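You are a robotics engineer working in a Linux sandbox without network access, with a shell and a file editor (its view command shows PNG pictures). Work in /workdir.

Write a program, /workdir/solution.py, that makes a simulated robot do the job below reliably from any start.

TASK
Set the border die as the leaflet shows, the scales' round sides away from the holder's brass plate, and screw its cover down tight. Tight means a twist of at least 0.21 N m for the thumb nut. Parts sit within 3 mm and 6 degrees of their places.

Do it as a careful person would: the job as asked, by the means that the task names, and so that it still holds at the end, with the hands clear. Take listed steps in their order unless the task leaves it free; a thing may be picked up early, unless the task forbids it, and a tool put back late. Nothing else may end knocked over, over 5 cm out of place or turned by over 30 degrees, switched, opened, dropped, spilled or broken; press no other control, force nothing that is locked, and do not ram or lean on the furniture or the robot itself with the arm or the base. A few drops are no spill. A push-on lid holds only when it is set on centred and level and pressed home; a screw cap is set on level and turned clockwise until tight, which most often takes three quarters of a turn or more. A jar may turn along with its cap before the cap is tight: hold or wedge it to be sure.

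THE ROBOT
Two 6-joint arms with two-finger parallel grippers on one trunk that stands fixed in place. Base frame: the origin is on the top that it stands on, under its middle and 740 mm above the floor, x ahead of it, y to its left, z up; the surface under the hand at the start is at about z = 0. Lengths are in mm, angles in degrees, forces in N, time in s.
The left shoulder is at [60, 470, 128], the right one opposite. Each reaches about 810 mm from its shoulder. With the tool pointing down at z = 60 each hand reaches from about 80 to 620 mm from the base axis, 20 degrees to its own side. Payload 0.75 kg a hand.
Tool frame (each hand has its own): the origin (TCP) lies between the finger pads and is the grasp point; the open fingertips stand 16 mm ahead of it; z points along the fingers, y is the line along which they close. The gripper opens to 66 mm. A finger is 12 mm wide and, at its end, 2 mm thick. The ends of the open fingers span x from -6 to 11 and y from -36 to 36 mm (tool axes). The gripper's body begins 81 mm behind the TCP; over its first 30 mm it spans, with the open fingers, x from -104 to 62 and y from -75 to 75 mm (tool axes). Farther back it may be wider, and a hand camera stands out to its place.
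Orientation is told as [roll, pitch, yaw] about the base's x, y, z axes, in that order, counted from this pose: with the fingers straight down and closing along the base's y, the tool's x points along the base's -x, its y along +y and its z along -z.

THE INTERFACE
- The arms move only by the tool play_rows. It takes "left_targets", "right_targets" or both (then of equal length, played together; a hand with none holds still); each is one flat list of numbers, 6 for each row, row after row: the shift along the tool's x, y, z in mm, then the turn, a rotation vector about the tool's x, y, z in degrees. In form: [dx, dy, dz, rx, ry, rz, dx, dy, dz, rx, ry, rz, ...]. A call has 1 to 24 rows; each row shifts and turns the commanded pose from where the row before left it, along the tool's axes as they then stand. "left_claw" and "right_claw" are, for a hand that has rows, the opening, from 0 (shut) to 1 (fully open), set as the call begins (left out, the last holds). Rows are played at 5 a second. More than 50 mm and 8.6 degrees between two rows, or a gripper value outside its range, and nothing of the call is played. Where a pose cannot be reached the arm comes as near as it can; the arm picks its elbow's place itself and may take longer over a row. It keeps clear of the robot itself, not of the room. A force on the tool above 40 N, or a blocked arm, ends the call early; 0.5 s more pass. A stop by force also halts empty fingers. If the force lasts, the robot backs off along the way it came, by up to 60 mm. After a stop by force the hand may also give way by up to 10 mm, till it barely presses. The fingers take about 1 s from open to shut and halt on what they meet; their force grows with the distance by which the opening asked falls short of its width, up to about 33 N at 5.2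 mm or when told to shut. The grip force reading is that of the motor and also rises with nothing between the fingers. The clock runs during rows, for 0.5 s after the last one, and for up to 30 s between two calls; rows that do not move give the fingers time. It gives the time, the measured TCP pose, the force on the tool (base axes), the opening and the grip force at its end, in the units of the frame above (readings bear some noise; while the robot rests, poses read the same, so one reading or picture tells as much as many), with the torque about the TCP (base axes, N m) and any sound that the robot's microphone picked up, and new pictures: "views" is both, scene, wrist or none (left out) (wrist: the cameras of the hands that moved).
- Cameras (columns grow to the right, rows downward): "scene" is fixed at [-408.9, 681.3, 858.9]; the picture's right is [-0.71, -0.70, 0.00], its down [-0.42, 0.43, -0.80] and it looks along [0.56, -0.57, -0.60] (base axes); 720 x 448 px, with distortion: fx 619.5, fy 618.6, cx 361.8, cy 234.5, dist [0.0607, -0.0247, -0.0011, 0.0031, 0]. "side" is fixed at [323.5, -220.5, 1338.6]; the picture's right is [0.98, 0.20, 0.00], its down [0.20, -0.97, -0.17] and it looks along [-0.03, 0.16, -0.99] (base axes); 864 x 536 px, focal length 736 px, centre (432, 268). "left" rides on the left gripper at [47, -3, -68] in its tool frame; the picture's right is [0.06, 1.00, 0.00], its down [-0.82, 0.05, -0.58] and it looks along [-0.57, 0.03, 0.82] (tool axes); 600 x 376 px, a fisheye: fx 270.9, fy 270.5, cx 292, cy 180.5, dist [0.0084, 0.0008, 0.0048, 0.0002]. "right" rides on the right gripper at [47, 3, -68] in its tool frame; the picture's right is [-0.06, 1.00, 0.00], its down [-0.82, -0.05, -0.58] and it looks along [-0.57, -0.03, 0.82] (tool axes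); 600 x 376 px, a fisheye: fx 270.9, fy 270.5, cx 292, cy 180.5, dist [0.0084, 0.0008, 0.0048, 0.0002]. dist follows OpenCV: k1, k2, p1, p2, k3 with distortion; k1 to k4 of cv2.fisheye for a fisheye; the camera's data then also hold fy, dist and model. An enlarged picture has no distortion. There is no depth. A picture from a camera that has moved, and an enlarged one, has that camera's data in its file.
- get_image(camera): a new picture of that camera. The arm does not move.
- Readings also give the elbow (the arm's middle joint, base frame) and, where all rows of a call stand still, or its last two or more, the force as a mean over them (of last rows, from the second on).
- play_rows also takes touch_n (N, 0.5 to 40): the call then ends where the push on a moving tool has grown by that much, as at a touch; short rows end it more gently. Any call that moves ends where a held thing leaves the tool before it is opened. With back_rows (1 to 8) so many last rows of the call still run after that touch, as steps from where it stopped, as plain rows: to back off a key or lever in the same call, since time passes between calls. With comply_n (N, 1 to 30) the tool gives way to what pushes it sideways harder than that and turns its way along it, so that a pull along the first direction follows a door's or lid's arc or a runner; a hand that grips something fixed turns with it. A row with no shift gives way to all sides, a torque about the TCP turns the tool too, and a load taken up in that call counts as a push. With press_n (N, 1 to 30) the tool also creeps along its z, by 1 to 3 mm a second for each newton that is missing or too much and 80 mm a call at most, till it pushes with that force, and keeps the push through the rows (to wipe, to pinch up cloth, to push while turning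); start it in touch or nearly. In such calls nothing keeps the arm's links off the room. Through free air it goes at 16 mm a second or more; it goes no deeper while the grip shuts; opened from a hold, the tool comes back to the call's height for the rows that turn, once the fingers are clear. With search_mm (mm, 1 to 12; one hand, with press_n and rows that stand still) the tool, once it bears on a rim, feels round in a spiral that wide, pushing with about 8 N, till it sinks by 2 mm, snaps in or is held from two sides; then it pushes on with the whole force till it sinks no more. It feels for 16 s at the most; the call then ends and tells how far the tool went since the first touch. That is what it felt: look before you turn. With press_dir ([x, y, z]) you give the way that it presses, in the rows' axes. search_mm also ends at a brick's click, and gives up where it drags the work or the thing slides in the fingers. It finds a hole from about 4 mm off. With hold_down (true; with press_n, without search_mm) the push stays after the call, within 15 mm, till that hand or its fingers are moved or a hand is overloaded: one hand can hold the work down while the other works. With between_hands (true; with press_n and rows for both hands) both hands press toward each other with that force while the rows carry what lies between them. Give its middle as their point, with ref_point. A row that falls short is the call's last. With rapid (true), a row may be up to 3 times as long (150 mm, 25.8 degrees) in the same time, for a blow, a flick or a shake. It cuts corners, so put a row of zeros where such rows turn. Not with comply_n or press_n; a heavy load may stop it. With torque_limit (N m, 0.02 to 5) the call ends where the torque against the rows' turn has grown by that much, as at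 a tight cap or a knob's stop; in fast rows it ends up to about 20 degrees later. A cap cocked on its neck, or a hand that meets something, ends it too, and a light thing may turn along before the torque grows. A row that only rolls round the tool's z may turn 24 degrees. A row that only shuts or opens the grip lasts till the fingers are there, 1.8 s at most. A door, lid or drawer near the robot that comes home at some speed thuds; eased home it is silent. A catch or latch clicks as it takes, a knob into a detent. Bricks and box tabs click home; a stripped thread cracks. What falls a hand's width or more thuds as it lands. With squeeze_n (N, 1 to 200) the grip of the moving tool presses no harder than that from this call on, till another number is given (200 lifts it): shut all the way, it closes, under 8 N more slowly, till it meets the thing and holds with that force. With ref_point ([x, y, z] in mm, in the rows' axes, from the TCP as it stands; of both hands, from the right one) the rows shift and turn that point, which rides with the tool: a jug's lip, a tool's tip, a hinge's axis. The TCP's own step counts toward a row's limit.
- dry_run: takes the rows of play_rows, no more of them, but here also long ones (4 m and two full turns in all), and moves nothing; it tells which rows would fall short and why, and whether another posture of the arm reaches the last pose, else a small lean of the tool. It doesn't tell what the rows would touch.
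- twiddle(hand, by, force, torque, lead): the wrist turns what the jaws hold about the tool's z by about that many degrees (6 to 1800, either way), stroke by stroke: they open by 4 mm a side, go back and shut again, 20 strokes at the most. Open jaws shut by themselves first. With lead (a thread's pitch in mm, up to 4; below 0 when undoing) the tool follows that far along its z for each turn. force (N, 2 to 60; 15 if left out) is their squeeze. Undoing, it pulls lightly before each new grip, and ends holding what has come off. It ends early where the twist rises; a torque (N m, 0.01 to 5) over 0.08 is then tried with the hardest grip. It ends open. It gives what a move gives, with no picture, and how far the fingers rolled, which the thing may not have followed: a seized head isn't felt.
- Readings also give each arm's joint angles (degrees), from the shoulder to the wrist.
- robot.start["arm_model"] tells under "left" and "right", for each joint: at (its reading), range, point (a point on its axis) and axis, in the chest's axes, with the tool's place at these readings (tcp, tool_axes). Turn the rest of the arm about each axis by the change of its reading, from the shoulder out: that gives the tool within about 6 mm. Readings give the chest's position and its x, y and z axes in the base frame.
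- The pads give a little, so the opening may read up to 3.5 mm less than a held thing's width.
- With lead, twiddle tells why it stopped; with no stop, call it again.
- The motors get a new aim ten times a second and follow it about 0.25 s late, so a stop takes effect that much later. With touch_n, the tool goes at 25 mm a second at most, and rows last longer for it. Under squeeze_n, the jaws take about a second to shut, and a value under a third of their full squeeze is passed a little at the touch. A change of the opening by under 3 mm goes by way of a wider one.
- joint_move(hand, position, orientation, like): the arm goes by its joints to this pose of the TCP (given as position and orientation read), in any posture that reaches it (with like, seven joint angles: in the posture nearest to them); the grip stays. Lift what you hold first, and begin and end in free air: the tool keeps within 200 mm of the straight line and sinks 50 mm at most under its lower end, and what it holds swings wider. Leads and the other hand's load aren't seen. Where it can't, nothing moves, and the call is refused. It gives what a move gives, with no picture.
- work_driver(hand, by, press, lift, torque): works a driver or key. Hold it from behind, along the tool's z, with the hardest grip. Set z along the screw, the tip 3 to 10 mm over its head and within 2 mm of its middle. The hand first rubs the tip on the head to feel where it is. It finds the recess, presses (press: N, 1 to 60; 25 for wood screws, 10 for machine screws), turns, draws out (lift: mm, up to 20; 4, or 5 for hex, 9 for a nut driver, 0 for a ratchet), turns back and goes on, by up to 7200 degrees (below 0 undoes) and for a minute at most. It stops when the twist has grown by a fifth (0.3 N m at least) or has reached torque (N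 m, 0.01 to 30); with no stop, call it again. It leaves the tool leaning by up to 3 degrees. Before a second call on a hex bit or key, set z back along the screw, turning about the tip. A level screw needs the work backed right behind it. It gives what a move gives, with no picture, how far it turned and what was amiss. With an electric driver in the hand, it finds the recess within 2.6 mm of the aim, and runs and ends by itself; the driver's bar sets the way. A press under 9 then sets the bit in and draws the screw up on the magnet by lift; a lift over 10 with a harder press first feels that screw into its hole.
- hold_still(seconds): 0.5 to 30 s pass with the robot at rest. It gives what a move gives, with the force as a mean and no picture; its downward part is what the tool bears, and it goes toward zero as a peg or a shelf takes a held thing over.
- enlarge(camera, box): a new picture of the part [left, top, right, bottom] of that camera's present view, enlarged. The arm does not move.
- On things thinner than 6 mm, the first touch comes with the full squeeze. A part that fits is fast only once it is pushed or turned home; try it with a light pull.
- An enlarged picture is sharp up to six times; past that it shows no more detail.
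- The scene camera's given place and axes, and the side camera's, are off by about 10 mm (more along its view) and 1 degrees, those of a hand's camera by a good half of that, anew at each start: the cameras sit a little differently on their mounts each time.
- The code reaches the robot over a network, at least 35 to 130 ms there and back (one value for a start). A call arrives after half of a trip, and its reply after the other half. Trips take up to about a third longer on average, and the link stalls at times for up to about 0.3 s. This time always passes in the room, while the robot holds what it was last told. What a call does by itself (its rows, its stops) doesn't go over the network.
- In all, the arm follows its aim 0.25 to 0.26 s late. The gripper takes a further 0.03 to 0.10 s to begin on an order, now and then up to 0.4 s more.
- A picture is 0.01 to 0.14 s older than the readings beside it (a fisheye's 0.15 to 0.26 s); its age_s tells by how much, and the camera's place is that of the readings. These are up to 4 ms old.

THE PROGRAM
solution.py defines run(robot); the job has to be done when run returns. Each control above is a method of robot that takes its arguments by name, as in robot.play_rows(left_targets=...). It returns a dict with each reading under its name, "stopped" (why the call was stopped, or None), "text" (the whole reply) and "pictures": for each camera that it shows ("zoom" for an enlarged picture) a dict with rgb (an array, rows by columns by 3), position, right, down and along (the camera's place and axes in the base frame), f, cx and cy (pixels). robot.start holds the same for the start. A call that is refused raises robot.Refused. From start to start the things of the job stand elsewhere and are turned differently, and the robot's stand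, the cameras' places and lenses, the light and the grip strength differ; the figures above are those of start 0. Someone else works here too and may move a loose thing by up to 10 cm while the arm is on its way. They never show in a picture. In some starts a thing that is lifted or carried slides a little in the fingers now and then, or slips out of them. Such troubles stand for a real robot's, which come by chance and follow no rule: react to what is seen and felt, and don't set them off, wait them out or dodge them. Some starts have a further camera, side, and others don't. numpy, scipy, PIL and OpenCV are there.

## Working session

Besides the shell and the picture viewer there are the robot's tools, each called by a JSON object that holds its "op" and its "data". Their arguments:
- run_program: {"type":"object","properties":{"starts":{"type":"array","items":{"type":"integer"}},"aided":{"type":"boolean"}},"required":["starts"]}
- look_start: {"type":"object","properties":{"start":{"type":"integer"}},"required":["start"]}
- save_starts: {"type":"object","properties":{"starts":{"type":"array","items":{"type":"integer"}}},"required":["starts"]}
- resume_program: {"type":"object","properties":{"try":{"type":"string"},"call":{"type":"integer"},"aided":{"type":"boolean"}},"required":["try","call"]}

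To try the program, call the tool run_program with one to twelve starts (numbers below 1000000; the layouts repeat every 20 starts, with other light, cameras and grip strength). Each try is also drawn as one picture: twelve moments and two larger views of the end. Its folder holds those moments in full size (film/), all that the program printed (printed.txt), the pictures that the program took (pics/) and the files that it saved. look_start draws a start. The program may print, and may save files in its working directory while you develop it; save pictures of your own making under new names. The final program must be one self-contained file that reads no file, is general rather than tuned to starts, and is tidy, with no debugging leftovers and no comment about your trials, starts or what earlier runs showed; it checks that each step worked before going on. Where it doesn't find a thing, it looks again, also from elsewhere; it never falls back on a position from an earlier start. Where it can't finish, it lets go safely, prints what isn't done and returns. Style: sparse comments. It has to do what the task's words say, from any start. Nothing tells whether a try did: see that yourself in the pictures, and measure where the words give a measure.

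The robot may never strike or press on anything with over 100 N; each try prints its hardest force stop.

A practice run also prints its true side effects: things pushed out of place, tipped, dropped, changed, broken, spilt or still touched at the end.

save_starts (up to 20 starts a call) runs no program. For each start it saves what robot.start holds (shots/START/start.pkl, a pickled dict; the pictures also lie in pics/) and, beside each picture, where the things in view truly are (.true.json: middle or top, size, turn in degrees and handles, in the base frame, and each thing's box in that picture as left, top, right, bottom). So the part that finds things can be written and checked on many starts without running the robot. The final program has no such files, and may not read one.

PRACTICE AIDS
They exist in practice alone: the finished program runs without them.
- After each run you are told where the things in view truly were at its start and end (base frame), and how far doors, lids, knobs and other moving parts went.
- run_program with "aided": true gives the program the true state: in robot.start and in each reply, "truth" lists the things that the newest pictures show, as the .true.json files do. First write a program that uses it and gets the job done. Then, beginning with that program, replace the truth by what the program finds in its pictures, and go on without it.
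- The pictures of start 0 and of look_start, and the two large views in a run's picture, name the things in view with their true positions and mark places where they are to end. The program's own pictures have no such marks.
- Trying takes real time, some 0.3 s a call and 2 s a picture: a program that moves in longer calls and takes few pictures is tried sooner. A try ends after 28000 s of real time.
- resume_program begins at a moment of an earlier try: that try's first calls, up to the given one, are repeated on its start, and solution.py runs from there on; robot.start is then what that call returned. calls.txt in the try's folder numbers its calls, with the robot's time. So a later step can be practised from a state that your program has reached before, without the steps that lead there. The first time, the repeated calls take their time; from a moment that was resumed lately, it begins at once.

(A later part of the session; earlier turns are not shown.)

View /workdir/dev/m033.png

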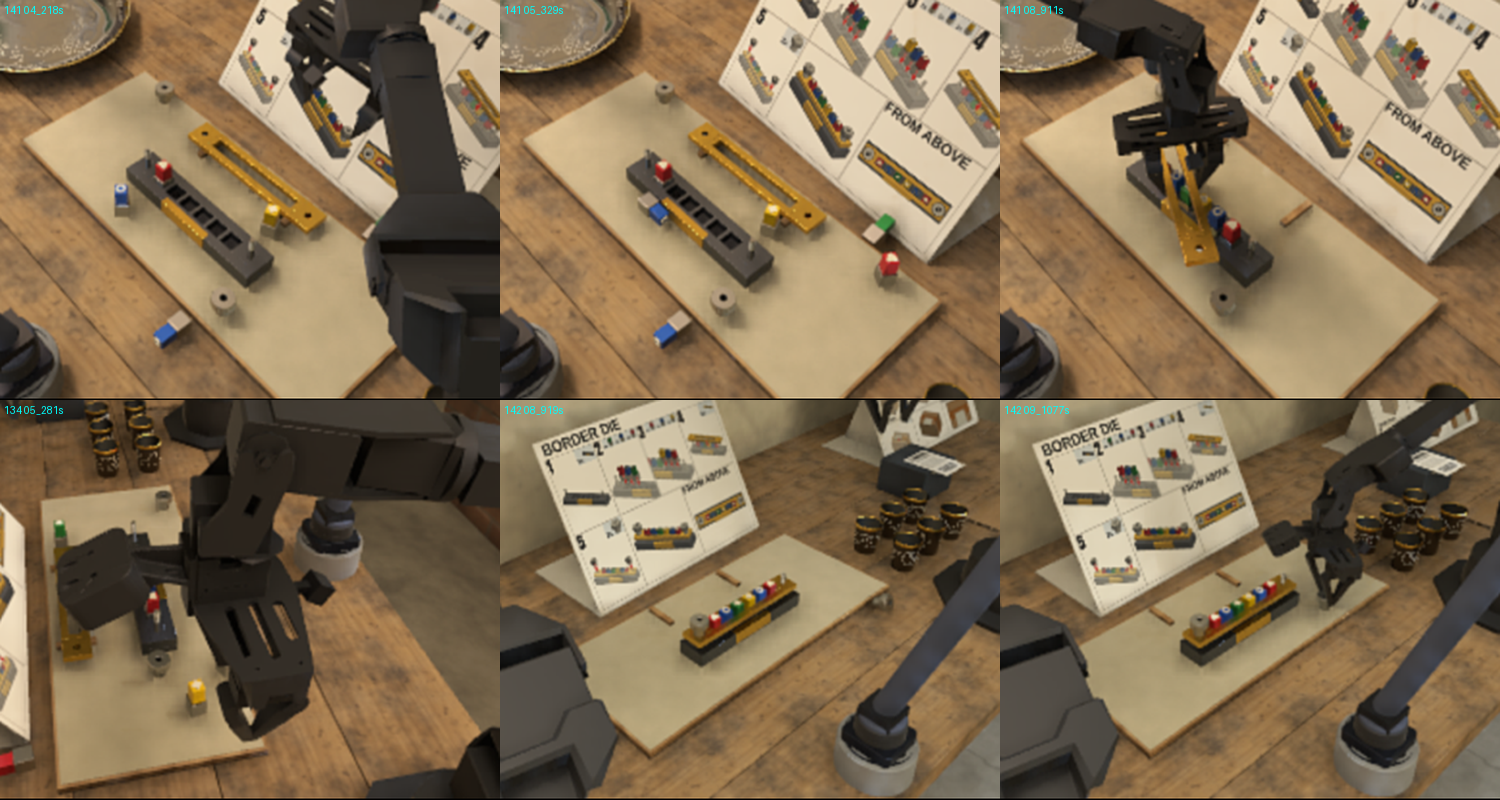

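View /workdir/dev/m033b.png

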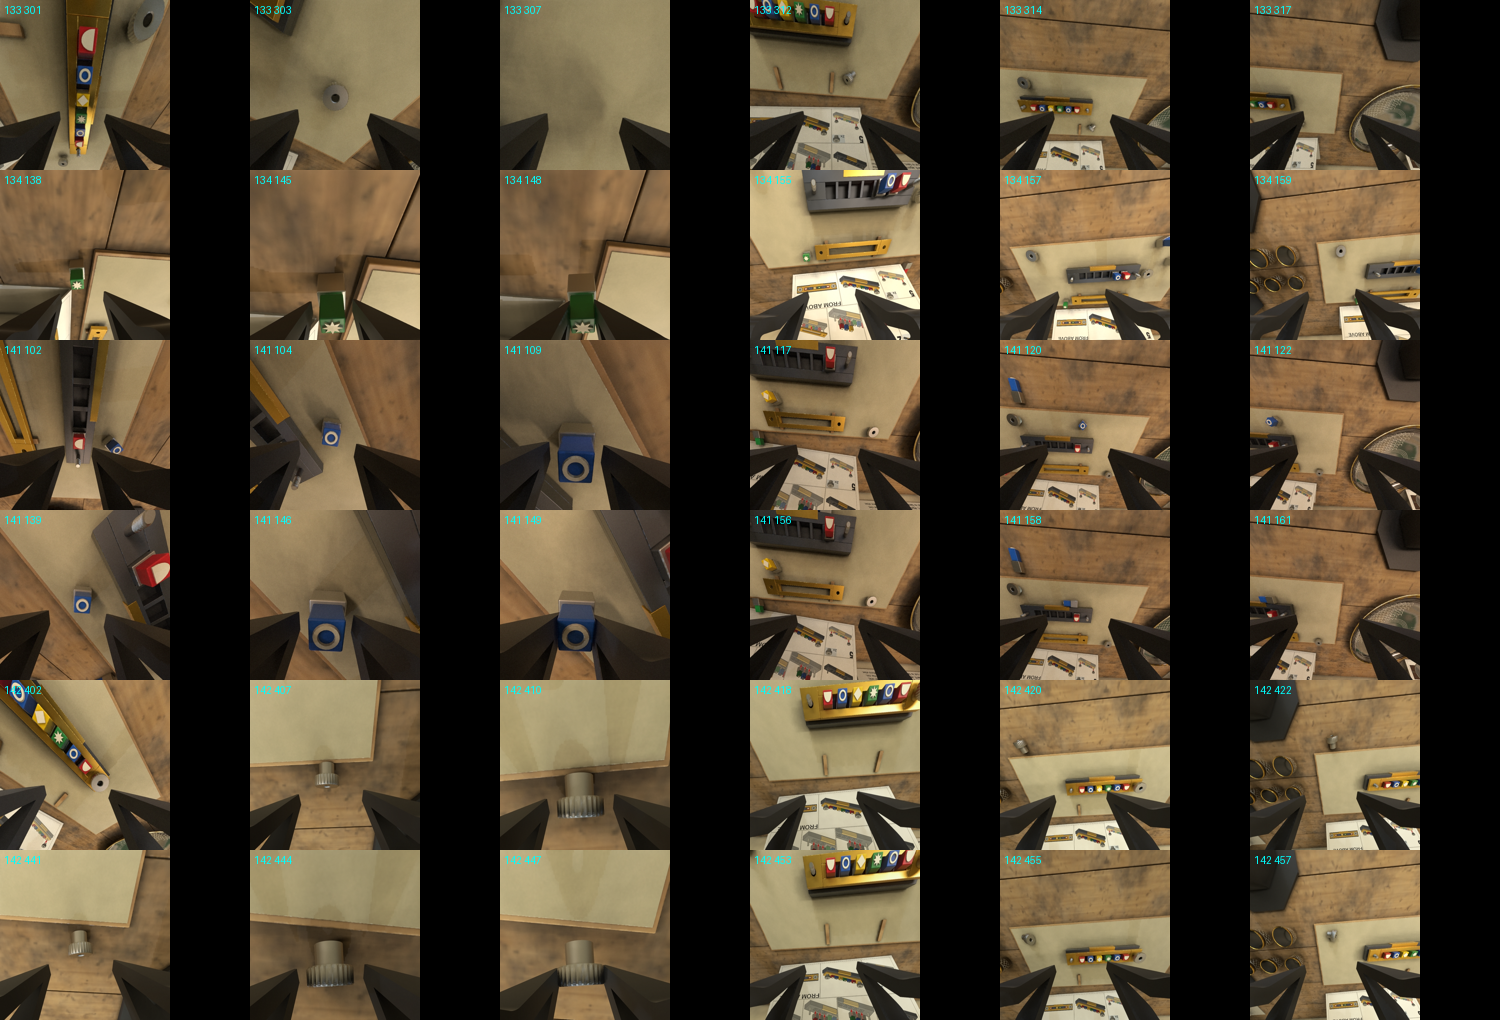

